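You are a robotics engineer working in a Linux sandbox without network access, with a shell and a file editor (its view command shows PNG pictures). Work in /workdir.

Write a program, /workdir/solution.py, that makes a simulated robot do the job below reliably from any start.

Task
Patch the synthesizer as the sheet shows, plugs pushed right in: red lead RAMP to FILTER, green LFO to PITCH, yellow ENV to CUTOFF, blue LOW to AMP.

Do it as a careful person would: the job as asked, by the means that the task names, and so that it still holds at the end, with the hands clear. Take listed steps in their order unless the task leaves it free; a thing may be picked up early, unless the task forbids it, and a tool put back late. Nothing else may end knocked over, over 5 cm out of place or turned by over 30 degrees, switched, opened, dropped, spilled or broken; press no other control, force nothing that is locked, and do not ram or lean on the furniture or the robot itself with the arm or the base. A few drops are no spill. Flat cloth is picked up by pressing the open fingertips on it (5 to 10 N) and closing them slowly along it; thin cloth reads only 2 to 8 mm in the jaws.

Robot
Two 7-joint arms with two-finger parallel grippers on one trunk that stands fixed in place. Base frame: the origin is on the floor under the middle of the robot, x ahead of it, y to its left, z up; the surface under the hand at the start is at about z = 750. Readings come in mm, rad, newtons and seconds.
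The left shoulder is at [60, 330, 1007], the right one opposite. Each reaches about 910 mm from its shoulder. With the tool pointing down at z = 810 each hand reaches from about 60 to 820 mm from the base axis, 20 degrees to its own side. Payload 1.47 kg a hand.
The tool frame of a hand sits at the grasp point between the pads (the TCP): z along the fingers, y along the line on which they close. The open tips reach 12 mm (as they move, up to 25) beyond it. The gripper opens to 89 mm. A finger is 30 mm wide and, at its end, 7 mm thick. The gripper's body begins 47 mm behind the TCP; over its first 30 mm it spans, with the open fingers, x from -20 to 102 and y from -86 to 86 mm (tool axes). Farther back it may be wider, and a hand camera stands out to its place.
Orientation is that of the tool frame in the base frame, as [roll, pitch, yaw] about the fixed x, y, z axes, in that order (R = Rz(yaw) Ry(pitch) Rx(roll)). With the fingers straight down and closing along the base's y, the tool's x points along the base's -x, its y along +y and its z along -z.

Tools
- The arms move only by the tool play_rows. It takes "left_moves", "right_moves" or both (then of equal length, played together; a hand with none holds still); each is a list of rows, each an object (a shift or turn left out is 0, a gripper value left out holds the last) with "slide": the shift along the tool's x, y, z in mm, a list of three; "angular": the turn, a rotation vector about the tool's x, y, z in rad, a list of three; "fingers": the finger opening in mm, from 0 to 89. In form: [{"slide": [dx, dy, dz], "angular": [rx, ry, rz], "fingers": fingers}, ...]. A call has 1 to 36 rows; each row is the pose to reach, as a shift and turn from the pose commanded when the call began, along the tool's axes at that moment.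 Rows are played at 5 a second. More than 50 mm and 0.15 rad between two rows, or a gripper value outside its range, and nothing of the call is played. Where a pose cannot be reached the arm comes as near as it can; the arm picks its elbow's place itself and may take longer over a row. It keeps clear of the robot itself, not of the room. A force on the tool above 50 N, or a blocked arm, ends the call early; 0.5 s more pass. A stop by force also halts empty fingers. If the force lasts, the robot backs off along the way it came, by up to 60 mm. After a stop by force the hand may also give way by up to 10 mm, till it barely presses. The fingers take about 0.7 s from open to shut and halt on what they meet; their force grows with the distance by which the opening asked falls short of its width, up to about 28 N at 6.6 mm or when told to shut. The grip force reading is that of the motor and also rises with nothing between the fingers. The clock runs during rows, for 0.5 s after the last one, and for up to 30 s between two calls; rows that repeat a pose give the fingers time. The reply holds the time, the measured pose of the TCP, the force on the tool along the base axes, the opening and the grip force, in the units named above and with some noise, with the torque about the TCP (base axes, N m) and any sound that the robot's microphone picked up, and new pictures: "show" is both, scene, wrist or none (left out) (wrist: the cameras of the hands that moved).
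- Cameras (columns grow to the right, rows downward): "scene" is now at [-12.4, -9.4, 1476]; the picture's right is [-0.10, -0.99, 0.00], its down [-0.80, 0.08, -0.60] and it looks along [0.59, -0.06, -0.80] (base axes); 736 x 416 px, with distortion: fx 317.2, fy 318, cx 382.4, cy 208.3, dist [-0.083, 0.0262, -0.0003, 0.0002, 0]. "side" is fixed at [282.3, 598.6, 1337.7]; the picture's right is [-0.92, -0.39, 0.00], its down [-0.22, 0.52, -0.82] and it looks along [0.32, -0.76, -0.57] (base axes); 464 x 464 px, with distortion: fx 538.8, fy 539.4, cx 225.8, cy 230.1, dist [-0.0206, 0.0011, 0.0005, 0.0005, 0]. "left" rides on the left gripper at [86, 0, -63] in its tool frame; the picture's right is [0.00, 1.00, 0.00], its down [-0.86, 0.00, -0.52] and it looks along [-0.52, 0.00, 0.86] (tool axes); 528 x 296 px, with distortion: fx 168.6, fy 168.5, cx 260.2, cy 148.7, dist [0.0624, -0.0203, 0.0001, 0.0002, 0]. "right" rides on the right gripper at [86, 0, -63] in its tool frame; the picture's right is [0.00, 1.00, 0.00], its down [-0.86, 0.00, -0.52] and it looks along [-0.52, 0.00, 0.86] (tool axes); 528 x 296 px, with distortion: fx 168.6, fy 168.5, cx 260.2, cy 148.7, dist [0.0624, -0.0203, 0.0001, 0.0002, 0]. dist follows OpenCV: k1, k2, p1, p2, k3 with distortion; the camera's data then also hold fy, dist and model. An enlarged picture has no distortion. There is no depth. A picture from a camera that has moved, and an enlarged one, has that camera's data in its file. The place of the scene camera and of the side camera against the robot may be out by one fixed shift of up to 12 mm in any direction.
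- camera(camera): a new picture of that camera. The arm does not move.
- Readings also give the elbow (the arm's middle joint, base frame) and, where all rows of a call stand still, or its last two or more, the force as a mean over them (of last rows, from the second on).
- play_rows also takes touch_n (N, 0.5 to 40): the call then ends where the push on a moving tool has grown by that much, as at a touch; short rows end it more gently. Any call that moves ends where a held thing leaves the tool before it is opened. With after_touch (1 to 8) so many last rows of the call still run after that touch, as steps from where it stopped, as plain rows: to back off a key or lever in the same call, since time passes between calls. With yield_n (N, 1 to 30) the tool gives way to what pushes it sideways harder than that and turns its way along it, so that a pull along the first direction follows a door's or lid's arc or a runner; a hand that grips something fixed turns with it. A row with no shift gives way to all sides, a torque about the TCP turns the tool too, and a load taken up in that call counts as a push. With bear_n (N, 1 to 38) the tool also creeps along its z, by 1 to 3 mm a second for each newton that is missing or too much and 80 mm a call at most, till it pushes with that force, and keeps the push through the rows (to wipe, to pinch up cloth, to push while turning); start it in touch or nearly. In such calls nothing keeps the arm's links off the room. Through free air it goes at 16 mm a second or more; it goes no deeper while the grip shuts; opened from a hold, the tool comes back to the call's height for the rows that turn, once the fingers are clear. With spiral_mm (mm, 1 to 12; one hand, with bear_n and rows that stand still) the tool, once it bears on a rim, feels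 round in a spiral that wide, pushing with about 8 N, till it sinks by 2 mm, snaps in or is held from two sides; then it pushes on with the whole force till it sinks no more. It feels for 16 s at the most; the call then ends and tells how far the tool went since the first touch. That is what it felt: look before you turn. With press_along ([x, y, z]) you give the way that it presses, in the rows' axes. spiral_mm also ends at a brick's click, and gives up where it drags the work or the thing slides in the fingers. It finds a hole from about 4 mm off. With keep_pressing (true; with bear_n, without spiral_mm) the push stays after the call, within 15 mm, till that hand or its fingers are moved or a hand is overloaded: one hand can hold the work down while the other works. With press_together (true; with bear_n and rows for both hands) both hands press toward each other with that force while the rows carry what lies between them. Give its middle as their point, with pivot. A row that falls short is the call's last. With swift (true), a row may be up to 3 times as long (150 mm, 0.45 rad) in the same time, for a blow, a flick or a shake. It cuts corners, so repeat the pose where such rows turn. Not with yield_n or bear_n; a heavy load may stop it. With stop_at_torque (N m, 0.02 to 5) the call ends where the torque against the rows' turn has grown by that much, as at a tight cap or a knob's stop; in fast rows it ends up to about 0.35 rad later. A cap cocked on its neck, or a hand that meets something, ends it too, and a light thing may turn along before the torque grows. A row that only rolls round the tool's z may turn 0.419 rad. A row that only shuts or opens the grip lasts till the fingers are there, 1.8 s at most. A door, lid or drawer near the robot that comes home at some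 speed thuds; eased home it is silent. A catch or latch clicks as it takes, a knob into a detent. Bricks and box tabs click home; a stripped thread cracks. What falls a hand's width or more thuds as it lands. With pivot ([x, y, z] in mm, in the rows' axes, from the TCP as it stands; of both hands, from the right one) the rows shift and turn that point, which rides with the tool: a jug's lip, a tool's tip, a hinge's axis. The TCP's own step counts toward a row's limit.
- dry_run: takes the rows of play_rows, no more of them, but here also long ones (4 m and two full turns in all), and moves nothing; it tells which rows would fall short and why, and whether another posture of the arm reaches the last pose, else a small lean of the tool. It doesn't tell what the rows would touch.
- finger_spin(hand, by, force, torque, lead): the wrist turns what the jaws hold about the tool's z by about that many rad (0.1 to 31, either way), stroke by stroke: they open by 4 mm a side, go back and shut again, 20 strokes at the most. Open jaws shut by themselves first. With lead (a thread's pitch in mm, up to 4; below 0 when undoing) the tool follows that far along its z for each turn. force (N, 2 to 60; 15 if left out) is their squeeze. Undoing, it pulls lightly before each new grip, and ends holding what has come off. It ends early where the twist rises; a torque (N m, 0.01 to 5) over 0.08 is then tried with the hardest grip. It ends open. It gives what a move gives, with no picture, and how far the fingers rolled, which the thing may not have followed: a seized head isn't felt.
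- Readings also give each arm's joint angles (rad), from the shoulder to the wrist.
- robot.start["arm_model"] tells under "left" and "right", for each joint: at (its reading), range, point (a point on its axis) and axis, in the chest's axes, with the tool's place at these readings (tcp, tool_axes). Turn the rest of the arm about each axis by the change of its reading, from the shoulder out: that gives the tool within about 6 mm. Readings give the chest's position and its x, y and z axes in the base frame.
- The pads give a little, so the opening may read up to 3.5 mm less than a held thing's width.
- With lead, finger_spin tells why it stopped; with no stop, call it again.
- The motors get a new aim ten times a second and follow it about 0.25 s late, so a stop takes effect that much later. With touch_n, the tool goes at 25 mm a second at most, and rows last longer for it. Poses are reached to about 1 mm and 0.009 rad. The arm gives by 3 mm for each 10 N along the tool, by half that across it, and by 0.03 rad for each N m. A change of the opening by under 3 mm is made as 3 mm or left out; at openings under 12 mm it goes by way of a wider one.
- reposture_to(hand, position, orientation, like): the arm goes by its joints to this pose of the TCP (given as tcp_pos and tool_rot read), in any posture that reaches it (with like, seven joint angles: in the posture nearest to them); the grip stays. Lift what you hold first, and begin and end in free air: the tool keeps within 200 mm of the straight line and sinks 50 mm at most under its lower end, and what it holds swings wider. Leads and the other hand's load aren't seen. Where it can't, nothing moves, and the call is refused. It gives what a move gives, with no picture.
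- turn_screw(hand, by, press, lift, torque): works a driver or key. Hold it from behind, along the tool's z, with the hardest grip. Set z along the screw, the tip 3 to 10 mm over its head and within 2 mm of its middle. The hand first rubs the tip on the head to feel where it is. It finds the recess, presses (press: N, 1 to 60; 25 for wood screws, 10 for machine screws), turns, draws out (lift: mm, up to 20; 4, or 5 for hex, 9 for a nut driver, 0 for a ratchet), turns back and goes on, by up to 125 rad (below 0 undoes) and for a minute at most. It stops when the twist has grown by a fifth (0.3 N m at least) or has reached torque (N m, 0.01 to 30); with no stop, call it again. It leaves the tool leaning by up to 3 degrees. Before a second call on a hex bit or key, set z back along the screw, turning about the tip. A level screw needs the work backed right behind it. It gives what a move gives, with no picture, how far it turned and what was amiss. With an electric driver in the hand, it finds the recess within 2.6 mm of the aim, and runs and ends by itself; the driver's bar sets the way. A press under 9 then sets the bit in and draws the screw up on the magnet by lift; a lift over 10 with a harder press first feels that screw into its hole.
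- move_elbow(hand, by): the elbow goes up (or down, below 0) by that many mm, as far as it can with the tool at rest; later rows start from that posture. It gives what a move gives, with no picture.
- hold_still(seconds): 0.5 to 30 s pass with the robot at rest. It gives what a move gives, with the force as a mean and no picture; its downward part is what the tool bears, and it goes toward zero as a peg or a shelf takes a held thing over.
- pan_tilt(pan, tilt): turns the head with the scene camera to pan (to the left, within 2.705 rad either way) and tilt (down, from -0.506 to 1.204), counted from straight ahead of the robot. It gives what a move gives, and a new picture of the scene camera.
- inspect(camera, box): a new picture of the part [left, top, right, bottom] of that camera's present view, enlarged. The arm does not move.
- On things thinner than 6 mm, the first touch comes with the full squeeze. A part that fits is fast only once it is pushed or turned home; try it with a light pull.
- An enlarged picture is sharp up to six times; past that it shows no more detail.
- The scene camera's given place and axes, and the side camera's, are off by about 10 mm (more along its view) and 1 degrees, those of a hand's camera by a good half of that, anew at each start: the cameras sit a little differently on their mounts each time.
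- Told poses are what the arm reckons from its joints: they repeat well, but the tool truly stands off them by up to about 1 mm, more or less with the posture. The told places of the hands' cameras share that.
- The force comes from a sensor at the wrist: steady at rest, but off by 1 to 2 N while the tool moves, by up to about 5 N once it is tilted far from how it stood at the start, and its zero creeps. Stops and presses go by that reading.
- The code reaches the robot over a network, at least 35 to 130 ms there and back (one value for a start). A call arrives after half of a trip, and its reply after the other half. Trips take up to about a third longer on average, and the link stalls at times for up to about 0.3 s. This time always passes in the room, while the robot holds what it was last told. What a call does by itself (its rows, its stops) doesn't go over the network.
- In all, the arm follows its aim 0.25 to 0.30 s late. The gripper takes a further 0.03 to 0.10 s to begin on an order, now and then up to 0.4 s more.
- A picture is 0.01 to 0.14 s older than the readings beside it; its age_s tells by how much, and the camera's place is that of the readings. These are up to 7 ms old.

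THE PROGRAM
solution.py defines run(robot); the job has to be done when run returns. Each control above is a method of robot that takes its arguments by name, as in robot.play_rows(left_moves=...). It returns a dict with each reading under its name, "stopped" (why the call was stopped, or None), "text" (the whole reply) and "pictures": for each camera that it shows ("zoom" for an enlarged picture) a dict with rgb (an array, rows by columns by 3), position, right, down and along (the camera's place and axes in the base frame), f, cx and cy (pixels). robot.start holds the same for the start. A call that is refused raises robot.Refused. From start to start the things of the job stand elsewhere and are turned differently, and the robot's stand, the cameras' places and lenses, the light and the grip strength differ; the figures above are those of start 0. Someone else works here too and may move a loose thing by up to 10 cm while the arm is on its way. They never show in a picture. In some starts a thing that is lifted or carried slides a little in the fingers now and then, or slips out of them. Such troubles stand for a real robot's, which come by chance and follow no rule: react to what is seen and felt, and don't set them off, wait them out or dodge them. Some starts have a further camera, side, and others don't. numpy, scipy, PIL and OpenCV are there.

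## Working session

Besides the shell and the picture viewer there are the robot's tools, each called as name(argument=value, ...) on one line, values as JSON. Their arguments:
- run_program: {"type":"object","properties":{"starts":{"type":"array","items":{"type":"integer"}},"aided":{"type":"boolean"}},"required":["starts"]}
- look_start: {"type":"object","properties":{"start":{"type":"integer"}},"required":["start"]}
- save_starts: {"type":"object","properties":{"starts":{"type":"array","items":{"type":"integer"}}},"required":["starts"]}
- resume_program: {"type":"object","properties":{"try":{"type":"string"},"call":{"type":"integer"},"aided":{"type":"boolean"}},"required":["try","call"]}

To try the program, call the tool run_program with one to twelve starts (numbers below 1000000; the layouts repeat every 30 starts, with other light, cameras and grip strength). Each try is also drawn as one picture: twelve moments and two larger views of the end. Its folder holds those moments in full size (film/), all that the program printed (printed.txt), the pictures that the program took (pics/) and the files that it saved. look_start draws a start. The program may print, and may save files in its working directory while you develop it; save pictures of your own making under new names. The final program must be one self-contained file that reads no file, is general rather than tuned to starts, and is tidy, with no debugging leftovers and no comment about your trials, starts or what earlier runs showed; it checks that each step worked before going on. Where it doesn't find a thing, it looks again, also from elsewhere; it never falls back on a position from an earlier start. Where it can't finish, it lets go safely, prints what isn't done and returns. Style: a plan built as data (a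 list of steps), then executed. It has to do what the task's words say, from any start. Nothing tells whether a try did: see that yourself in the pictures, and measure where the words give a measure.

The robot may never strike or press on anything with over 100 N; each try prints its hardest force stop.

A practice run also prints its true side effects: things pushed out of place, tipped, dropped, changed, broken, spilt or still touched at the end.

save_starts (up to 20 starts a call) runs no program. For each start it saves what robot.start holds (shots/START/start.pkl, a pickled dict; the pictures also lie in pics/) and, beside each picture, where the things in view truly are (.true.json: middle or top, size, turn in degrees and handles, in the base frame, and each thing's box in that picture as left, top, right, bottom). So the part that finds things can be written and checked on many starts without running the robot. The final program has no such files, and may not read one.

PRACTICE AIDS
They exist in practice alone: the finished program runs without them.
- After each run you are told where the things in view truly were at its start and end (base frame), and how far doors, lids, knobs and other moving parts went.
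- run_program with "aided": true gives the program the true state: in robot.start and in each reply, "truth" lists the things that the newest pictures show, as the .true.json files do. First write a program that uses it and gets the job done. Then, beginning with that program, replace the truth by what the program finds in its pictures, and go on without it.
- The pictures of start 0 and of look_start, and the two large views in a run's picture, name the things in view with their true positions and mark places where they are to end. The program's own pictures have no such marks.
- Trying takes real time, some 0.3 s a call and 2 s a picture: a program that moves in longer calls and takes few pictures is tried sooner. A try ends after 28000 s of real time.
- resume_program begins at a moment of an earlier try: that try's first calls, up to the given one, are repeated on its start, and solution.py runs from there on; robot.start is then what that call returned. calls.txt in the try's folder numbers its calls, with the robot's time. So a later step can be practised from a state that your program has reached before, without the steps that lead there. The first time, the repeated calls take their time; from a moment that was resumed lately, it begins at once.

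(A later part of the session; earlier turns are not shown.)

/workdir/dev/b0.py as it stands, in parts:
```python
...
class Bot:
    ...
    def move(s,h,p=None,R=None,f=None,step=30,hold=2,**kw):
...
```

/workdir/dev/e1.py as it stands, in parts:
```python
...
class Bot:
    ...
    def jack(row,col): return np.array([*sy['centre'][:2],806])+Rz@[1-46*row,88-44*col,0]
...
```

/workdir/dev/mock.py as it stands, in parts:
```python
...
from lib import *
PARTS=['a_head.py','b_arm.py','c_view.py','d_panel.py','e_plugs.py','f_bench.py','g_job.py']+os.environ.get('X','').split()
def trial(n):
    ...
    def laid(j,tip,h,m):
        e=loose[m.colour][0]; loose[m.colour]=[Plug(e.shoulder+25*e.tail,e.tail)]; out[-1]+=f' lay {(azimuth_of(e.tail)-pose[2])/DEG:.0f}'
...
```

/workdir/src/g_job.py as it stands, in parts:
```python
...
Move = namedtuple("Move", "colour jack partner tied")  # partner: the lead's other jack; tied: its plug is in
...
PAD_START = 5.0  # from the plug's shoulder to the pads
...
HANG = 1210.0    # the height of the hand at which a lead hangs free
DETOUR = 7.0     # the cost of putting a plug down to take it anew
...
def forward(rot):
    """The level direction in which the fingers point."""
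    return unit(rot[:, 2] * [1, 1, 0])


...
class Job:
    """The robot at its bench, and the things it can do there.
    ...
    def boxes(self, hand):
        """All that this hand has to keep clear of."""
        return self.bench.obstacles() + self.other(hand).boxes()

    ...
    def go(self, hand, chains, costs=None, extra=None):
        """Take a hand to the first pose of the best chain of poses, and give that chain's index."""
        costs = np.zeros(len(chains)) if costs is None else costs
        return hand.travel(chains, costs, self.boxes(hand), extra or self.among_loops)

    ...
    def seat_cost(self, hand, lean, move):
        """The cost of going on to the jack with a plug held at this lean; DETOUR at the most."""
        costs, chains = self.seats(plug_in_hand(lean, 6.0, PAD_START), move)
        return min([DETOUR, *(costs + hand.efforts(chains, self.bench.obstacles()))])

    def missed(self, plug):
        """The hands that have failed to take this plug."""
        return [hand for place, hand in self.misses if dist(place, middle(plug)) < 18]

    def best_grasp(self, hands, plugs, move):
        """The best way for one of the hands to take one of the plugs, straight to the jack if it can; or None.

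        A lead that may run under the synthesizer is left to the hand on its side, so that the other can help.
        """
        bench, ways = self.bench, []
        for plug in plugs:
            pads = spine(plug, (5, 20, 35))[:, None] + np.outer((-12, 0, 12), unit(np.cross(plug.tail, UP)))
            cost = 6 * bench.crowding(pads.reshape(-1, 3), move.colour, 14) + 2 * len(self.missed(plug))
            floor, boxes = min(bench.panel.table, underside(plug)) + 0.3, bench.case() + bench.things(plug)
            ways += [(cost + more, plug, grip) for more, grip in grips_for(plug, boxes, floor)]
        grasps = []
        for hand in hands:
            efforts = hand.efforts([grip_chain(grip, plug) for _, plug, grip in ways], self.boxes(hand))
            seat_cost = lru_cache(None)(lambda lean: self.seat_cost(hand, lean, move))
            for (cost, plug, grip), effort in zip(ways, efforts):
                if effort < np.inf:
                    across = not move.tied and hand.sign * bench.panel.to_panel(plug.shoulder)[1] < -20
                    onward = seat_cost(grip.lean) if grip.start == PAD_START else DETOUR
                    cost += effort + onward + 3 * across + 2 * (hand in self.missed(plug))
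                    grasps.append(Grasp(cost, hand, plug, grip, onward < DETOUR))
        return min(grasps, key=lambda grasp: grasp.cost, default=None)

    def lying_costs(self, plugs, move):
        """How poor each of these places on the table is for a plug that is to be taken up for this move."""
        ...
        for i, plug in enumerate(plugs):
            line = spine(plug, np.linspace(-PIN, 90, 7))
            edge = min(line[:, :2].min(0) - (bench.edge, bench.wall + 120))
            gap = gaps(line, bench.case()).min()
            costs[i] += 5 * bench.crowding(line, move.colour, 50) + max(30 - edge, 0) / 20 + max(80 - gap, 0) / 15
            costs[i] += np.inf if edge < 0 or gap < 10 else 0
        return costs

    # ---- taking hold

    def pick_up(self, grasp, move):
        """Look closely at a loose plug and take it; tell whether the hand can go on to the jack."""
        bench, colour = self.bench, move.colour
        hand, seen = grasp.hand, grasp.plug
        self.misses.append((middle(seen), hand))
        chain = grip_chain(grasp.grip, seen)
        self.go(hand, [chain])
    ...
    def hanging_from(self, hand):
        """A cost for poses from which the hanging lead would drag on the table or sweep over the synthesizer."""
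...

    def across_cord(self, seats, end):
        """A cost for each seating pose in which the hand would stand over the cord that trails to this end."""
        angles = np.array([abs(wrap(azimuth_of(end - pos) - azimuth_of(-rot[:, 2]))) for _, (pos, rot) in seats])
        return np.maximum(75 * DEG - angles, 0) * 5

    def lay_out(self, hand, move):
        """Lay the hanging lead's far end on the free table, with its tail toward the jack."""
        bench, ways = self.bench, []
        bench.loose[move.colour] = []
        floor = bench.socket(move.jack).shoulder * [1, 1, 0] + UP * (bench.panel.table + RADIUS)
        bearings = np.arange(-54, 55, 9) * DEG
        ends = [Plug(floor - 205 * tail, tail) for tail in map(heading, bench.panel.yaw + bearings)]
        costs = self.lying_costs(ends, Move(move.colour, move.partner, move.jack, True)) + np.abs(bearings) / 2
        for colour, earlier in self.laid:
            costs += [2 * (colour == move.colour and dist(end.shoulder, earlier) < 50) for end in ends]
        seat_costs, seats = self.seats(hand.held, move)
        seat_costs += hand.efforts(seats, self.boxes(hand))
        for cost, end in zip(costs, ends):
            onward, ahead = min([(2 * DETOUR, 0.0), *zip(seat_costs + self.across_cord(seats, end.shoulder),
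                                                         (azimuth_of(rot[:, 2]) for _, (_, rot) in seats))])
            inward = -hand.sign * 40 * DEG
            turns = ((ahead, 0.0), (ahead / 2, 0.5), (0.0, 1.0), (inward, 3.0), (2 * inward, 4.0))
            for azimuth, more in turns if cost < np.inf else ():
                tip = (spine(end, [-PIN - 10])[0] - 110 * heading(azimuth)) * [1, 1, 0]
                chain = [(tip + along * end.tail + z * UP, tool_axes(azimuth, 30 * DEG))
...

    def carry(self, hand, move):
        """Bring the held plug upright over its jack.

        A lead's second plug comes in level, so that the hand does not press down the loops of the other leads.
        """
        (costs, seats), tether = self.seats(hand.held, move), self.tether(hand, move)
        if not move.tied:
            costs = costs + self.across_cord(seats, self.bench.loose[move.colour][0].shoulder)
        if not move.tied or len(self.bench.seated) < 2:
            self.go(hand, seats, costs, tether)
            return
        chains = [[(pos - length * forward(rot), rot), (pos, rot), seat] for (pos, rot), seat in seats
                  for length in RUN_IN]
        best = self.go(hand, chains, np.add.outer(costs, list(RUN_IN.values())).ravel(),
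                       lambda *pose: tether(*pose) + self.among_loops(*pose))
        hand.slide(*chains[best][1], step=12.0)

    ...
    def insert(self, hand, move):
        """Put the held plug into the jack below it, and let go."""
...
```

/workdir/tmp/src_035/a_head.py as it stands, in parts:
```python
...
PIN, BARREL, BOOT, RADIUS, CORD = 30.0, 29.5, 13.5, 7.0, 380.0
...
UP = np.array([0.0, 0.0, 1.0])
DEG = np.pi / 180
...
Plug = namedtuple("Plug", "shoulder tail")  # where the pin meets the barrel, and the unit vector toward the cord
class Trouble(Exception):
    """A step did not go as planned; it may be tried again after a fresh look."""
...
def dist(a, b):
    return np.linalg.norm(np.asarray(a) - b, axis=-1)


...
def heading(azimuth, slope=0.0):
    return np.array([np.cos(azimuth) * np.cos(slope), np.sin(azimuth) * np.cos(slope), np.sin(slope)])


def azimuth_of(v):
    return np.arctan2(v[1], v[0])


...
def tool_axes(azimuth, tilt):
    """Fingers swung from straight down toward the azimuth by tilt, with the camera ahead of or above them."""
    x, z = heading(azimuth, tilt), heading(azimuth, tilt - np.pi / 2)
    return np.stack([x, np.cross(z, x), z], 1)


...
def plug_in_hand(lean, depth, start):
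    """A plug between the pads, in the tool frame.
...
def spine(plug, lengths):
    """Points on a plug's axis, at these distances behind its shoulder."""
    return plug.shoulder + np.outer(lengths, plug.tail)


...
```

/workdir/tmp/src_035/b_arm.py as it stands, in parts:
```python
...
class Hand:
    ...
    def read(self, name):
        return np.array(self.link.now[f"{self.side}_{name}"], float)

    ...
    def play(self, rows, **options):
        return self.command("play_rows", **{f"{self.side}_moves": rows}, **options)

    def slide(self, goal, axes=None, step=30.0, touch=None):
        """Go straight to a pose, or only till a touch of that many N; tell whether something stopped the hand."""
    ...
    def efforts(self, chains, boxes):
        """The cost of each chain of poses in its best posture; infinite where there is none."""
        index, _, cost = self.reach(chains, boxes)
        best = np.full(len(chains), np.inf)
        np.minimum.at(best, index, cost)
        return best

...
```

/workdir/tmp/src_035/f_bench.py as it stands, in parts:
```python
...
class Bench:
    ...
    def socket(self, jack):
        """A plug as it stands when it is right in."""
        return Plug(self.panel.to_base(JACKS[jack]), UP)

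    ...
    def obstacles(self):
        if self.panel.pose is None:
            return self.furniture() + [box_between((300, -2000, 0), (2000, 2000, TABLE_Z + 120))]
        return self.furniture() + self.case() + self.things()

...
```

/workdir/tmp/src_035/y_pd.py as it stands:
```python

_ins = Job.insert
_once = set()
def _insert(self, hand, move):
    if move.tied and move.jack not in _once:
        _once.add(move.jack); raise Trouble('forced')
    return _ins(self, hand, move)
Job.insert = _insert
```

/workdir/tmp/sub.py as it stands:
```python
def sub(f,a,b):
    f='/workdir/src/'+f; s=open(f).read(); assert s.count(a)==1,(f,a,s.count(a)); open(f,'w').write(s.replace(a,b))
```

```bash
cd /workdir; python3 - <<'E'
import sys; sys.path.insert(0,'tmp')
from sub import sub
sub('g_job.py','''                    cost += effort + onward + 3 * across + 2 * (hand in self.missed(plug))
''','''                    cost += effort + onward + 3 * across + failures + (hand in self.missed(plug))
''')
sub('g_job.py','''            seat_cost = lru_cache(None)(lambda lean: self.seat_cost(hand, lean, move))
''','''            seat_cost = lru_cache(None)(lambda lean: self.seat_cost(hand, lean, move))
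            failures = sum(other is hand for _, other in self.misses)
''')
E
cat src/y_pd.py; echo ----; cat src/y_force.py; echo ----; cat src/z_dev.py; echo; cat dev/mk.sh; F=CUTOFF N=1 X=y_pd.py python3 dev/mock.py 13 0
```

```text
import os as _os
_ins = Job.insert
_once = Counter()
def _insert(self, hand, move):
    if move.jack in _os.environ['F'].split() and _once[move.jack] < int(_os.environ.get('N', 1)):
        _once[move.jack] += 1; self.refusals.append((move.jack, forward(hand.pose[1]))); raise Trouble('forced')
    return _ins(self, hand, move)
Job.insert = _insert
----
_bg = Job.best_grasp
def _forced(j, hands, plugs, move):
    pick = list(COLOURS)[int(abs(j.link.robot.start['left_tcp_pos'][0]) * 10) % 4]
    if move.tied and move.colour == pick and not _S.get('forced'):
        _S['forced'] = True; _say('  FORCED'); return None
    return _bg(j, hands, plugs, move)
Job.best_grasp = _forced
----


# ---- development hooks
import pickle as _pickle, time as _time, traceback as _tb
np.set_printoptions(precision=1, suppress=True, linewidth=220)
_S = dict(n=0, out=None, calls=None, views=[], job=None, tag='', truth=[])
def _say(*a):
    if _S['out'] is None: _S['out'] = open('out.txt', 'w')
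    j = _S['job']; print(f"[{_S['n']} {j.link.now['time'] if j else 0:.0f}]", *a, file=_S['out'], flush=True)
_call = Link.call
def _logged(self, name, **k):
    if _S['calls'] is None: _S['calls'] = open('calls.log', 'w')
    _S['n'] += 1
    try: r = _call(self, name, **k)
    except Refusal as e:
        _S['n'] -= 1; _say('REFUSED', str(e)[:160]); raise
    h = k.get('hand') or ('left' if 'left_moves' in k else 'right' if 'right_moves' in k else None)
    if 'truth' in r and r.get('pictures'): _S['truth'] = r['truth']
    line = f"{_S['n']} {r.get('time')} {_S['tag']} {name} "
    if h: line += f"{h[0]} {r[h+'_tcp_pos']} F{r[h+'_wrist_force']} op {r[h+'_opening']} {r[h+'_grasp_force']} q{np.round(r[h+'_joint angles'],1)} {({a:b for a,b in k.items() if a in ('touch_n','bear_n')}) or ''} {r.get('heard') or ''} {(r['stopped'] or '')[:110]} {[v for a,v in r.items() if 'since the' in a] or ''}"
    print(line, file=_S['calls'], flush=True)
    if h and (r.get('heard') or k.get('touch_n', 0) > 20 or (r['stopped'] and 'as much as was asked' not in r['stopped'] and 'bear_n' not in k)): _say('  *', line[len(str(_S['n'])):].replace('stopped in row', 'row')[:260])
    return r
Link.call = _logged
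_look = Camera.look
def _looked(self, points=None):
    v = _look(self, points); j = _S['job']; v.n = _S['n']
    _S['views'].append(dict(n=_S['n'], tag=_S['tag'], cam=self.name, fix=self.fix.copy(), truth=_S['truth'], pose=self.hand.pose if self.hand else None,
                            held=tuple(self.hand.held) if self.hand and self.hand.held else None, panel=(j.bench.panel.pose, j.bench.panel.z)))
    _pickle.dump(_S['views'], open('views.pkl', 'wb')); return v
Camera.look = _looked
def _err(plug, colour):
    ts = [t for t in _S['truth'] if t['name'] == colour + ' plug']
    if not ts: return ''
    c = plug.shoulder + 6.5 * plug.tail; t = min(ts, key=lambda t: dist(t['centre'], c)); a = heading((t['yaw'] - 90) * DEG)
    d = c - t['centre']
    if t['tilt'] < 30: return f"err {d} tilt {t['tilt']}/{np.arccos(plug.tail[2])/DEG:.0f}"
    return f"err along/across/z {np.array([d@a, d@np.cross(UP,a), d[2]])} yaw {wrap(azimuth_of(plug.tail)-azimuth_of(a))/DEG:.0f} slope {90-t['tilt']}/{np.arcsin(plug.tail[2])/DEG:.0f}"
def _hook(owner, name, after=None, before=None):
    f = getattr(owner, name)
    def g(j, *a, **k):
        tag = _S['tag']; _S['tag'] = name
        if owner is Job: _S['job'] = j
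        try:
            if before: before(j, *a)
            r = f(j, *a, **k)
            if after: after(j, r, *a)
            return r
        finally: _S['tag'] = tag
    setattr(owner, name, g)
def _snap(j, *a):
    if DEV_PICS: j.scene.look(around(j.bench.panel.to_base([-80, 0, 60]), 200, 380)); _say('  pic', _S['tag'])
def _perr(j):
    t = [t for t in _S['truth'] if t['name'] == 'patch synthesizer']; p = j.bench.panel
    return f"perr {p.to_base([1,0,0])[:2]-t[0]['centre'][:2]} {p.yaw/DEG-t[0]['yaw']-90:.1f}" if t else ''
def _surveyed(j, r):
    b = j.bench
    if _S.get('last') != _S['n']: _say('survey', b.panel.pose * [1, 1, 57.3], len(b.seated), ' '.join(f'{c[0]}{p.shoulder[0]:.0f},{p.shoulder[1]:.0f},{azimuth_of(p.tail)/DEG:.0f}' for c, ps in b.loose.items() for p in ps))
    _S['last'] = _S['n']
_hook(Job, 'take_stock'); _hook(Job, 'survey', _surveyed)
_hook(Job, 'calibrate', lambda j, r: _say('calibrated', j.bench.panel.pose * [1, 1, 57.3], round(j.bench.panel.z, 1), [c.fix * [1, 1, 1, 57, 57, 57] for c in [j.scene] + [h.camera for h in j.hands]]))
_hook(Panel, 'calibrate', lambda p, r, s: _say('  cal', round(r, 2), [len(x[1]) for x in s]))
_hook(Job, 'plug_in', before=lambda j, *a: (_say('== ', *a), _S.update(colour=a[0])))
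_hook(Job, 'pick_up'); _hook(Job, 'lift'); _hook(Job, 'unplug', lambda j, h, m: _say('  UNPLUGGED', h.side)); _hook(Job, 'seek', lambda j, r, c: _say('  sought', r.shoulder, _err(r, c))); _hook(Job, 'pinch', lambda j, h, *a: _say('  pinch', a[0], a[2], h and (h.side, h.pose[0], h.width))); _hook(Job, 'clear_jack'); _hook(Job, 'push_home'); _hook(Job, 'find_hole', lambda j, r, h, p, R: _say('  hole', r, (h.pose[0] - p) @ np.array([forward(R), np.cross(UP, forward(R)), UP]).T)); _hook(Job, 'aim', lambda j, r, h, m: _say('  hold', _err(h.plug, m.colour), 'CORD' if m.jack in j.blocked else ''))
_hook(Job, 'best_grasp', lambda j, g, *a: _say('  no grasp') if g is None else _say(f"  grasp {g.hand.side} lean {g.grip.lean/DEG:.0f} {(round(g.grip.roll/DEG, 0), *g.grip[3:], *([g.grip.start] if g.grip.start != PAD_START else []))} cost {g.cost:.1f} {'' if g.direct else 'RELOC'}", g.plug.shoulder, g.plug.tail * 10, _err(g.plug, a[2].colour)))
_hook(Job, 'close_on', lambda j, r, h, p, g: _say('  shut', h.read('opening'), h.read('grasp_force'), _err(p, _S['colour']), 'dz', (middle(h.plug) - middle(p))))
_hook(Panel, 'see_jack', lambda p, r, v, jack: v.camera.hand and _say('  jack', None if r is None else r - p.to_base(JACKS[jack])))
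_hook(Job, 'raise_lead', lambda j, r, h, f: _say('  raised', f, 'CAUGHT' if r else '', h.pose[0]))
_hook(Job, 'tip_case', lambda j, r, h, e: _say('  case lifted', r, e))
_hook(Job, 'lay_out', lambda j, r, *a: _say('  laid', j.bench.loose[a[1].colour][0].shoulder))
_hook(Job, 'carry', lambda j, r, h, *a: (_say('  carried az', round((azimuth_of(h.pose[1][:, 2]) - j.bench.panel.yaw) / DEG), h.joints),))
_mh = measure_held
def measure_held(s, p, a):
    r = _mh(s, p, a)
    if p.tail[2] > 0: _say('  swivel', round(np.arccos(min(r.tail @ p.tail, 1)) / DEG), round(s.likeness(r), 2))
    return r
_hook(Job, 'put_down', lambda j, r, h, *a: _say('  put down', h.pose[0]))
_hook(Job, 'insert', lambda j, r, *a: _say('  inserted'))
_print = print
def print(*a, **k):
    if 'file' not in k:
        _say('!!', *a); e = __import__('sys').exc_info()[1]
        if e is not None and not isinstance(e, Trouble): _say('TRACE', _tb.format_exc()[-700:].replace('\n', ' / '))
    _print(*a, **k)
DEV_PICS = True

#!/bin/bash
cd /workdir; cat src/a_head.py src/b_arm.py src/c_view.py src/d_panel.py src/e_plugs.py src/f_bench.py src/g_job.py "$@" > solution.py; python3 -m py_compile solution.py; wc -l solution.py
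== 13 [503.   -82.     2.98] ~2.6 ~1.0 ~1.4 ~1.2
  FILTER l [585. 225.] -25 lean 9  c4.3 ~1.0 lay -9 ~0.9 az -97 ~2.1 ~0.8
  RAMP   r [275. -21.] -6 lean 9  c4.2 ~1.1 ~0.5 az -45 ~2.4 ~0.8
  PITCH  l [419. 128.] -18 lean 9  c4.7 ~1.3 lay 0 ~0.8 az -98 ~1.9 ~0.9 ~0.5
  LFO    l [272.  -4.] 3 lean 9  c4.3 ~1.9 az 22 ~2.0 ~1.2
  CUTOFF r [ 589. -289.] 12 lean 9  c10.7 ~0.7 ~0.6 lay -9 ~0.8 az 97 ~3.4
  !! push a yellow plug into CUTOFF: forced ~0.8 ~0.7 ~0.4
  CUTOFF l [ 279. -111.] -6 lean 9  c4.3 ~1.3 lay -27 ~3.1 az 45 SHORT SHORT ~2.1 ~0.7
  ENV    r [294. -56.] -24 lean 15  c5.1 ~1.4 ~2.0 az 75 ~1.9 ~1.0
  AMP    r [ 512. -355.] 36 lean 9  c4.0 ~1.4 lay -9 ~0.7 az 105 ~2.2 ~0.5
  LOW    r [ 282. -156.] -6 lean 15  c5.2 ~0.7 ~2.3 az 98 ~2.3
  !! The synthesizer is patched. 21s
== 0 [525. -92.   0.] ~2.4 ~1.1 ~1.7 ~0.9
  FILTER l [494. 211.] 4 lean 9  c4.3 ~1.2 lay 0 ~1.1 az -97 ~2.0 ~0.6
  RAMP   r [298. -47.] 0 lean 9  c4.1 ~1.2 ~0.5 az -45 ~2.5 ~0.8
  PITCH  l [373.  50.] -1 lean 9  c4.6 ~1.6 lay 0 ~1.0 az -98 ~2.0 ~1.1
  LFO    l [298.  -2.] 0 lean 9  c4.3 ~1.7 az 23 ~2.2 ~1.0
  CUTOFF r [ 524. -291.] 0 lean 9  c4.1 ~1.8 lay 0 ~0.9 az 97 ~3.4
  !! push a yellow plug into CUTOFF: forced ~0.9 ~0.5 ~0.4
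  CUTOFF l [275.  28.] -0 lean 9  c4.3 ~1.3 lay -27 ~3.4 az 30 ~2.5 ~0.9
  ENV    r [318. -55.] -27 lean 15  c4.9 ~2.0 ~1.4 az 75 ~1.8 ~1.2
  AMP    r [ 565. -354.] -12 lean 9  c4.1 ~1.0 ~0.7 lay -18 ~0.7 az 105 ~2.2 ~0.6
  LOW    r [ 307. -126.] -18 lean 15  c4.8 ~1.0 ~2.1 az 98 ~2.2
  !! The synthesizer is patched. 21s
```

```bash
cd /workdir; python3 dev/mock.py $(seq 0 29) > tmp/mock_before.txt 2>&1; grep -c SHORT tmp/mock_before.txt; grep -E "FILTER|PITCH|CUTOFF|AMP  " tmp/mock_before.txt | awk '{print $1,$2}' | sort | uniq -c; grep '!!' tmp/mock_before.txt | sed 's/ [0-9]*s$//' | sort | uniq -c
```

```text
1
     27 AMP r
     26 CUTOFF r
     26 FILTER l
     26 PITCH l
     17 RAMP l
      9 RAMP r
     26   !! The synthesizer is patched.
```

```bash
cd /workdir; python3 - <<'E'
import sys; sys.path.insert(0,'tmp')
from sub import sub
s=open('src/g_job.py').read()
a=s.index('    def lay_out(self, hand, move):'); b=s.index('    def carry(self, hand, move):')
new_lay='''    def lay_out(self, hand, move):
        """Lay the hanging lead's far end on the free table, with its tail toward the jack."""
        self.bench.loose[move.colour] = []
        costs, chains, ends = self.layings(hand, hand.held, move)
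        best = self.go(hand, chains, costs, self.hanging_from(hand))
        hand.play([{}] * 8)
        for pose in chains[best][1:]:
            hand.slide(*pose, step=15.0)
        self.bench.loose[move.colour] = [ends[best]]
        self.laid.append((move.colour, ends[best].shoulder))

'''
s=s[:a]+new_lay+s[b:]
a=s.index('    def across_cord(self, seats, end):'); b=s.index('    def lay_out(self, hand, move):')
across=s[a:b]; s=s[:a]+s[b:]
layings='''    def layings(self, hand, held, move):
        """Ways to lay down the far end of a hanging lead: their costs, their chains of poses, and the ends laid."""
        bench, ways = self.bench, []
        floor = bench.socket(move.jack).shoulder * [1, 1, 0] + UP * (bench.panel.table + RADIUS)
        bearings, inward = np.arange(-54, 55, 9) * DEG, -hand.sign * 40 * DEG
        ends = [Plug(floor - 205 * tail, tail) for tail in map(heading, bench.panel.yaw + bearings)]
        costs = self.lying_costs(ends, Move(move.colour, move.partner, move.jack, True)) + np.abs(bearings) / 2
        for colour, earlier in self.laid:
            costs += [2 * (colour == move.colour and dist(end.shoulder, earlier) < 50) for end in ends]
        seat_costs, seats = self.seats(held, move)
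        seat_costs += hand.efforts(seats, self.boxes(hand))
        for cost, end in zip(np.minimum(costs, 50), ends):
            onward, ahead = min([(2 * DETOUR, 0.0), *zip(seat_costs + self.across_cord(seats, end.shoulder),
                                                         (azimuth_of(rot[:, 2]) for _, (_, rot) in seats))])
            for azimuth, more in ((ahead, 0.0), (ahead / 2, 0.5), (0.0, 1.0), (inward, 3.0), (2 * inward, 4.0)):
                tip = (spine(end, [-PIN - 10])[0] - 110 * heading(azimuth)) * [1, 1, 0]
                chain = [(tip + along * end.tail + z * UP, tool_axes(azimuth, 30 * DEG))
                         for along, z in ((-30, HANG - 20), (60, 1075), (160, 990))]
                ways.append((cost + onward + more, chain, end))
        return zip(*ways)

    def laying_cost(self, hand, move):
        """What it costs this hand to lay out a lead that has no end in a jack; DETOUR at the most."""
        costs, chains, _ = self.layings(hand, plug_in_hand(9 * DEG, 6.0, PAD_START), move)
        return min(DETOUR, *(costs + hand.efforts(chains, self.bench.obstacles())))

'''
k=s.index('    # ---- taking hold')
s=s[:k]+across+layings+s[k:]
open('src/g_job.py','w').write(s)
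sub('g_job.py','''            failures = sum(other is hand for _, other in self.misses)
''','''            handicap = sum(other is hand for _, other in self.misses)
            handicap += self.laying_cost(hand, move) if len(hands) > 1 and not move.tied else 0
''')
sub('g_job.py','3 * across + failures +','3 * across + handicap +')
E
sed -n 270,365p src/g_job.py; python3 tmp/reachlay.py; F=CUTOFF N=1 X=y_pd.py python3 dev/mock.py 13 0;  F="FILTER PITCH AMP" N=1 X=y_pd.py python3 dev/mock.py 13 5
```

```text
        costs, chains = self.seats(plug_in_hand(lean, 6.0, PAD_START), move)
        return min([DETOUR, *(costs + hand.efforts(chains, self.bench.obstacles()))])

    def missed(self, plug):
        """The hands that have failed to take this plug."""
        return [hand for place, hand in self.misses if dist(place, middle(plug)) < 18]

    def best_grasp(self, hands, plugs, move):
        """The best way for one of the hands to take one of the plugs, straight to the jack if it can; or None.

        A lead that may run under the synthesizer is left to the hand on its side, so that the other can help.
        """
        bench, ways = self.bench, []
        for plug in plugs:
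            pads = spine(plug, (5, 20, 35))[:, None] + np.outer((-12, 0, 12), unit(np.cross(plug.tail, UP)))
            cost = 6 * bench.crowding(pads.reshape(-1, 3), move.colour, 14) + 2 * len(self.missed(plug))
            floor, boxes = min(bench.panel.table, underside(plug)) + 0.3, bench.case() + bench.things(plug)
            ways += [(cost + more, plug, grip) for more, grip in grips_for(plug, boxes, floor)]
        grasps = []
        for hand in hands:
            efforts = hand.efforts([grip_chain(grip, plug) for _, plug, grip in ways], self.boxes(hand))
            seat_cost = lru_cache(None)(lambda lean: self.seat_cost(hand, lean, move))
            handicap = sum(other is hand for _, other in self.misses)
            handicap += self.laying_cost(hand, move) if len(hands) > 1 and not move.tied else 0
            for (cost, plug, grip), effort in zip(ways, efforts):
                if effort < np.inf:
                    across = not move.tied and hand.sign * bench.panel.to_panel(plug.shoulder)[1] < -20
                    onward = seat_cost(grip.lean) if grip.start == PAD_START else DETOUR
                    cost += effort + onward + 3 * across + handicap + (hand in self.missed(plug))
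                    grasps.append(Grasp(cost, hand, plug, grip, onward < DETOUR))
        return min(grasps, key=lambda grasp: grasp.cost, default=None)

    def lying_costs(self, plugs, move):
        """How poor each of these places on the table is for a plug that is to be taken up for this move."""
        bench, grip = self.bench, Grip(12 * DEG, PAD_START, 0.0, 28, 6.0)
        chains = [grip_chain(grip, plug) for plug in plugs]
        costs = np.min([hand.efforts(chains, bench.obstacles()) + self.seat_cost(hand, grip.lean, move)
                        for hand in self.hands], 0)
        for i, plug in enumerate(plugs):
            line = spine(plug, np.linspace(-PIN, 90, 7))
            edge = min(line[:, :2].min(0) - (bench.edge, bench.wall + 120))
            gap = gaps(line, bench.case()).min()
            costs[i] += 5 * bench.crowding(line, move.colour, 50) + max(30 - edge, 0) / 20 + max(80 - gap, 0) / 15
            costs[i] += np.inf if edge < 0 or gap < 10 else 0
        return costs

    def across_cord(self, seats, end):
        """A cost for each seating pose in which the hand would stand over the cord that trails to this end."""
        angles = np.array([abs(wrap(azimuth_of(end - pos) - azimuth_of(-rot[:, 2]))) for _, (pos, rot) in seats])
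        return np.maximum(75 * DEG - angles, 0) * 5

    def layings(self, hand, held, move):
        """Ways to lay down the far end of a hanging lead: their costs, their chains of poses, and the ends laid."""
        bench, ways = self.bench, []
        floor = bench.socket(move.jack).shoulder * [1, 1, 0] + UP * (bench.panel.table + RADIUS)
        bearings, inward = np.arange(-54, 55, 9) * DEG, -hand.sign * 40 * DEG
        ends = [Plug(floor - 205 * tail, tail) for tail in map(heading, bench.panel.yaw + bearings)]
        costs = self.lying_costs(ends, Move(move.colour, move.partner, move.jack, True)) + np.abs(bearings) / 2
        for colour, earlier in self.laid:
            costs += [2 * (colour == move.colour and dist(end.shoulder, earlier) < 50) for end in ends]
        seat_costs, seats = self.seats(held, move)
        seat_costs += hand.efforts(seats, self.boxes(hand))
        for cost, end in zip(np.minimum(costs, 50), ends):
            onward, ahead = min([(2 * DETOUR, 0.0), *zip(seat_costs + self.across_cord(seats, end.shoulder),
                                                         (azimuth_of(rot[:, 2]) for _, (_, rot) in seats))])
            for azimuth, more in ((ahead, 0.0), (ahead / 2, 0.5), (0.0, 1.0), (inward, 3.0), (2 * inward, 4.0)):
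                tip = (spine(end, [-PIN - 10])[0] - 110 * heading(azimuth)) * [1, 1, 0]
                chain = [(tip + along * end.tail + z * UP, tool_axes(azimuth, 30 * DEG))
                         for along, z in ((-30, HANG - 20), (60, 1075), (160, 990))]
                ways.append((cost + onward + more, chain, end))
        return zip(*ways)

    def laying_cost(self, hand, move):
        """What it costs this hand to lay out a lead that has no end in a jack; DETOUR at the most."""
        costs, chains, _ = self.layings(hand, plug_in_hand(9 * DEG, 6.0, PAD_START), move)
        return min(DETOUR, *(costs + hand.efforts(chains, self.bench.obstacles())))

    # ---- taking hold

    def pick_up(self, grasp, move):
        """Look closely at a loose plug and take it; tell whether the hand can go on to the jack."""
        bench, colour = self.bench, move.colour
        hand, seen = grasp.hand, grasp.plug
        self.misses.append((middle(seen), hand))
        chain = grip_chain(grasp.grip, seen)
        self.go(hand, [chain])

        def look(plug, size):
            return Silhouette(hand.camera.look(around(middle(plug), size)), colour, plug.shoulder)

        silhouettes = [look(seen, 60)]
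        hand.slide(*chain[1])
        silhouettes.append(look(seen, 60))
        spotted = [(dist(middle(plug), middle(seen)), plug) for silhouette in silhouettes
                   for likeness, plug in spot_plugs(silhouette, lambda _: underside(seen)) if likeness > LIKE_A_PLUG]
        guesses = [plug for _, plug in sorted(spotted + [(25.0, seen)], key=lambda item: item[0])]
(503, -82) FILl 26  1.3 a -95 b   3 | FILr 19  3.8 a -72 b  30 | PITl 33  2.0 a-102 b   3 | PITr 18  4.9 a   0 b  39 | CUTl 15  7.3 a -40 b -33 | CUTr 27  2.4 a 100 b  -6 | AMPl 12  7.2 a -40 b -42 | AMPr 23  2.3 a 108 b -24
(500, -140) FILl 29  0.8 a -97 b   0 | FILr 22  2.1 a -75 b  27 | PITl 29  1.8 a -97 b   0 | PITr 21  3.7 a -75 b   0 | CUTl 12  8.6 a -40 b -45 | CUTr 27  3.4 a  98 b -27 | AMPl 11  8.7 a -40 b -54 | AMPr 27  3.8 a  98 b -45
(500, 0) FILl 29  0.4 a-103 b  -6 | FILr 18  6.0 a  80 b   3 | PITl 26  2.7 a -96 b  -6 | PITr 16  7.5 a  40 b  30 | CUTl 19  4.4 a  69 b -42 | CUTr 27  2.7 a  92 b -15 | AMPl 18  5.9 a   0 b -51 | AMPr 25  1.5 a  99 b -24
(500, 80) FILl 28  1.4 a -92 b   6 | FILr 15  6.1 a  80 b  24 | PITl 29  3.1 a -92 b   6 | PITr  8  8.8 a  80 b  51 | CUTl 22  2.7 a  81 b -30 | CUTr 22  0.5 a 103 b   6 | AMPl 18  2.6 a  73 b -12 | AMPr 24  0.4 a 111 b   6
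(540, -139) FILl 32  0.5 a -96 b   2 | FILr 27  1.6 a -73 b  29 | PITl 38  1.6 a -96 b   2 | PITr 26  2.3 a -73 b   2 | CUTl 13  7.1 a -40 b -34 | CUTr 29  2.0 a  99 b  -7 | AMPl 11  6.7 a -40 b -43 | AMPr 32  2.1 a 107 b -16
(560, 60) FILl 37  0.6 a -96 b  -6 | FILr 19  3.9 a -43 b  30 | PITl 35  1.5 a -96 b  -6 | PITr 15  7.2 a  80 b  30 | CUTl 30  1.3 a  77 b  -6 | CUTr 38  1.0 a  92 b  -6 | AMPl 29  1.8 a  62 b -15 | AMPr 34  0.2 a  99 b  -6
(600, -120) FILl 40  0.3 a -77 b   6 | FILr 46  0.4 a -77 b  -3 | PITl 52  1.3 a -92 b   6 | PITr 43  1.6 a -69 b   6 | CUTl 17  4.8 a  28 b -48 | CUTr 46  0.5 a 103 b   6 | AMPl 15  4.8 a  10 b -48 | AMPr 43  0.6 a 111 b   6
(690, -130) FILl 61  0.1 a -88 b  -6 | FILr 65  1.3 a -51 b  12 | PITl 63  1.0 a -81 b  -6 | PITr 60  1.4 a -58 b  12 | CUTl 46  3.5 a  24 b -42 | CUTr 65  0.8 a  92 b  -6 | AMPl 42  3.4 a  17 b -51 | AMPr 64  0.2 a  84 b  -6
(690, 80) FILl 64  0.2 a -69 b   6 | FILr 53  2.1 a -32 b  33 | PITl 65  1.1 a -69 b   6 | PITr 46  3.2 a -24 b  42 | CUTl 60  1.3 a  51 b -21 | CUTr 59  0.1 a  81 b   6 | AMPl 54  1.3 a  51 b -21 | AMPr 57  0.2 a  81 b   6
== 13 [503.   -82.     2.98] ~2.6 ~1.0 ~1.4 ~1.2
  FILTER l [585. 225.] -25 lean 9  c4.3 ~1.1 lay -9 ~0.9 az -98 ~2.0 ~0.8
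  RAMP   r [275. -21.] -6 lean 9  c4.2 ~0.7 ~0.9 az -45 ~2.3 ~1.0
  PITCH  l [419. 128.] -18 lean 9  c4.7 ~1.4 lay 0 ~0.8 az -97 ~1.8 ~0.3 ~1.2
  LFO    l [272.  -4.] 3 lean 9  c4.3 ~1.8 az 23 ~1.9 ~1.2
  CUTOFF r [ 589. -289.] 12 lean 9  c10.7 ~1.0 ~0.6 lay -9 ~0.8 az 98 ~3.4
  !! push a yellow plug into CUTOFF: forced ~0.8 ~0.5
  CUTOFF r [ 279. -111.] -6 lean 15  c6.1 ~1.7 lay -27 ~0.8 az 98 ~1.9 ~1.2
  ENV    r [294. -56.] -24 lean 15  c5.1 ~1.5 ~1.8 az 83 ~1.9 ~1.1
  AMP    r [ 512. -355.] 36 lean 9  c4.0 ~0.5 ~0.4 lay -27 ~0.9 az 105 ~2.2 ~0.7
  LOW    r [ 296. -101.] -24 lean 15  c4.9 ~1.3 ~1.9 az 105 ~2.0
  !! The synthesizer is patched. 20s
== 0 [525. -92.   0.] ~2.4 ~1.1 ~1.7 ~0.9
  FILTER l [494. 211.] 4 lean 9  c4.2 ~1.2 lay 0 ~1.1 az -98 ~2.1 ~0.6
  RAMP   r [298. -47.] 0 lean 9  c4.1 ~0.8 ~1.0 az -45 ~2.1 ~0.9
  PITCH  l [373.  50.] -1 lean 9  c4.6 ~1.9 lay -9 ~0.8 az -97 ~1.9 ~1.2
  LFO    l [300.  26.] -9 lean 9  c4.3 ~2.0 az 23 ~2.0 ~0.9
  CUTOFF r [ 524. -291.] 0 lean 9  c4.2 ~2.0 lay 0 ~0.8 az 97 ~3.8
  !! push a yellow plug into CUTOFF: forced ~1.3 ~0.5
  CUTOFF r [ 298. -137.] 0 lean 15  c5.9 ~1.4 lay -18 ~0.9 az 98 ~1.8 ~1.1
  ENV    r [307. -81.] -18 lean 15  c5.1 ~1.6 ~1.7 az 75 ~1.9 ~1.1
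  AMP    r [ 556. -395.] -11 lean 9  c4.0 ~2.0 lay -9 ~0.7 az 105 ~2.2 ~0.5
  LOW    r [ 300. -154.] -9 lean 15  c5.0 ~0.7 ~2.3 az 82 ~1.9
  !! The synthesizer is patched. 20s
== 13 [503.   -82.     2.98] ~2.6 ~1.0 ~1.4 ~1.2
  FILTER l [585. 225.] -25 lean 9  c4.3 ~1.1 lay -9 ~0.9 az -98 ~3.1
  !! push a red plug into FILTER: forced ~1.1 ~0.9
  FILTER l [275. -21.] -6 lean 9  c4.3 ~1.3 lay 9 ~1.3 az -98 ~2.1 ~0.6
  RAMP   r [278. -77.] 12 lean 15  c4.4 ~1.0 ~1.0 az -53 ~2.6 ~0.8
  PITCH  l [419. 128.] -18 lean 15  c4.8 ~1.4 lay 0 ~0.7 az -98 ~2.8
  !! push a green plug into PITCH: forced ~0.5 ~0.8
  PITCH  l [272.  -4.] 3 lean 9  c4.7 ~1.6 lay 18 ~1.3 az -98 ~2.2 ~1.3
  LFO    l [283. -59.] 21 lean 9  c4.3 ~1.7 az 23 ~1.1 ~0.8 ~1.3
  CUTOFF r [ 589. -289.] 12 lean 9  c10.7 ~0.6 ~0.9 lay -9 ~0.7 az 97 ~1.8 ~1.1
  ENV    r [ 279. -111.] -6 lean 15  c5.4 ~1.8 ~1.3 az 75 ~2.1 ~0.9
  AMP    r [ 512. -355.] 36 lean 9  c4.0 ~0.4 ~0.6 lay -27 ~0.8 az 105 ~1.1 ~1.9
  !! push a blue plug into AMP: forced ~0.7 ~0.8
  AMP    r [ 296. -101.] -24 lean 15  c5.6 ~1.6 lay -45 ~1.0 az 75 ~2.0 ~0.9 ~0.6
  LOW    r [327. -54.] -42 lean 9  c4.5 ~1.3 ~2.4 az 105 ~2.2
  !! The synthesizer is patched. 31s
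== 5 [672.    19.    -6.96] ~2.6 ~0.9 ~1.5 ~0.8
  FILTER l [488. 317.] -3 lean 9  c4.0 ~1.3 lay 27 ~0.8 az -82 ~2.7
  !! push a red plug into FILTER: forced ~0.5 ~1.1
  FILTER r [462.   8.] 20 lean 9  c4.0 ~1.7 lay 27 ~0.9 az -37 SHORT ~1.8 ~0.5 ~0.6
  RAMP   l [462.   8.] 20 lean 9  c4.0 ~1.9 ~1.2 az -82 ~1.8 ~1.0
  PITCH  l [475. 115.] 20 lean 9  c4.5 ~1.8 lay 9 ~1.1 az -67 ~2.5
  !! push a green plug into PITCH: forced ~0.7 ~0.9
  PITCH  l [456. 108.] 2 lean 9  c4.3 ~2.3 lay -9 ~0.7 az -98 ~1.7 ~0.9
  LFO    l [463. 164.] -16 lean 9  c4.3 ~1.7 ~0.8 az 22 ~2.0 ~1.0
  CUTOFF r [ 498. -139.] 4 lean 9  c4.0 ~1.2 lay 0 ~1.0 az 98 ~1.9 ~0.9
  ENV    r [441.   2.] -7 lean 9  c4.6 ~1.4 ~1.8 az 75 ~2.0 ~1.2
  AMP    r [ 604. -302.] -24 lean 9  c4.0 ~1.8 lay 0 ~0.9 az 98 ~2.6
  !! push a blue plug into AMP: forced ~0.7 ~0.8
  AMP    r [ 474. -198.] 0 lean 9  c4.3 ~0.5 lay -18 ~1.8 az 68 ~2.1 ~1.1
  LOW    r [451.  11.] -25 lean 9  c4.0 ~2.3 ~1.1 az 90 ~2.4
  !! The synthesizer is patched. 31s
```

```bash
cd /workdir; python3 dev/mock.py $(seq 0 29) > tmp/mock_after.txt 2>&1; grep -c SHORT tmp/mock_after.txt; grep -E "FILTER|PITCH|CUTOFF|AMP  |LFO|ENV|LOW" tmp/mock_after.txt | awk '{print $1,$2}' | sort | uniq -c;  grep -E "LFO|ENV|LOW" tmp/mock_before.txt | awk '{print $1,$2}' | sort | uniq -c; grep '!!' tmp/mock_after.txt | sed 's/ [0-9]*s$//' | sort | uniq -c; grep -E "SHORT|RELOC" tmp/mock_after.txt; echo; grep -E "SHORT|RELOC" tmp/mock_before.txt
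```

```text
2
     27 AMP r
     26 CUTOFF r
     26 ENV r
     26 FILTER l
     26 LFO l
     26 LOW r
     26 PITCH l
     16 RAMP l
     10 RAMP r
     26 ENV r
     26 LFO l
     26 LOW r
     26   !! The synthesizer is patched.
  RAMP   r [319.  -5.] -8 lean 9  c4.0 ~0.6 ~1.1 az -53 SHORT ~1.7 ~1.3
  AMP    r [ 734. -210.] 7 lean -12  c12.0 RELOC ~1.5 lay 18 ~0.9 ~0.6 ~0.8
  RAMP   r [393. -82.] -2 lean 9  c4.0 ~1.1 ~0.6 az -60 SHORT ~1.9 ~1.1

  AMP    r [ 734. -210.] 7 lean -12  c12.0 RELOC ~0.3 ~1.2 lay 18 ~0.7 ~0.6 ~0.8
  RAMP   r [319.  36.] -4 lean 9  c4.0 ~1.2 ~0.7 az -45 SHORT ~2.2 ~1.2
```

```bash
cd /workdir; grep '^==' tmp/mock_after.txt | cut -d']' -f1 | sort -k3 | head -40; cat > src/y_pd2.py <<'E'
_ins = Job.insert
_once = Counter()
def _insert(self, hand, move):
    k = int(abs(self.link.robot.start['left_tcp_pos'][0]) * 10)
    if move.jack in (("CUTOFF", "RAMP"), ("PITCH", "LOW"), ("AMP", "LFO"), ("FILTER", "ENV"))[k % 4] and not _once[move.jack]:
        _once[move.jack] += 1; self.refusals.append((move.jack, forward(hand.pose[1]))); raise Trouble('forced')
    return _ins(self, hand, move)
Job.insert = _insert
E
dev/mk.sh src/z_dev.py src/y_pd2.py
```

```text
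== 1 [ 539.   -139.      1.99
== 23 [ 618.   -135.     -1.99
== 13 [503.   -82.     2.98
== 0 [525. -92.   0.
== 8 [531.   -76.     1.99
== 20 [532.   -41.    -0.99
== 19 [538.   -81.    -7.96
== 22 [542.   -25.    -3.98
== 4 [549.    20.    -6.96
== 12 [554.   -72.    -2.98
== 27 [561.   -78.     7.96
== 7 [570.   -23.     2.98
== 10 [575.   -25.    -1.99
== 9 [597.    75.    -2.98
== 6 [608.    10.    -0.99
== 18 [608.    13.    -1.99
== 3 [608.   -25.    -3.98
== 14 [613.    28.     0.99
== 11 [626.   -35.    -2.98
== 28 [628.   -37.     0.99
== 16 [632.   -28.     7.96
== 25 [634.  64.   0.
== 21 [652.  20.   0.
== 5 [672.    19.    -6.96
== 17 [684.   -76.     0.99
== 29 [687.   -37.    -3.98
1889 solution.py
```

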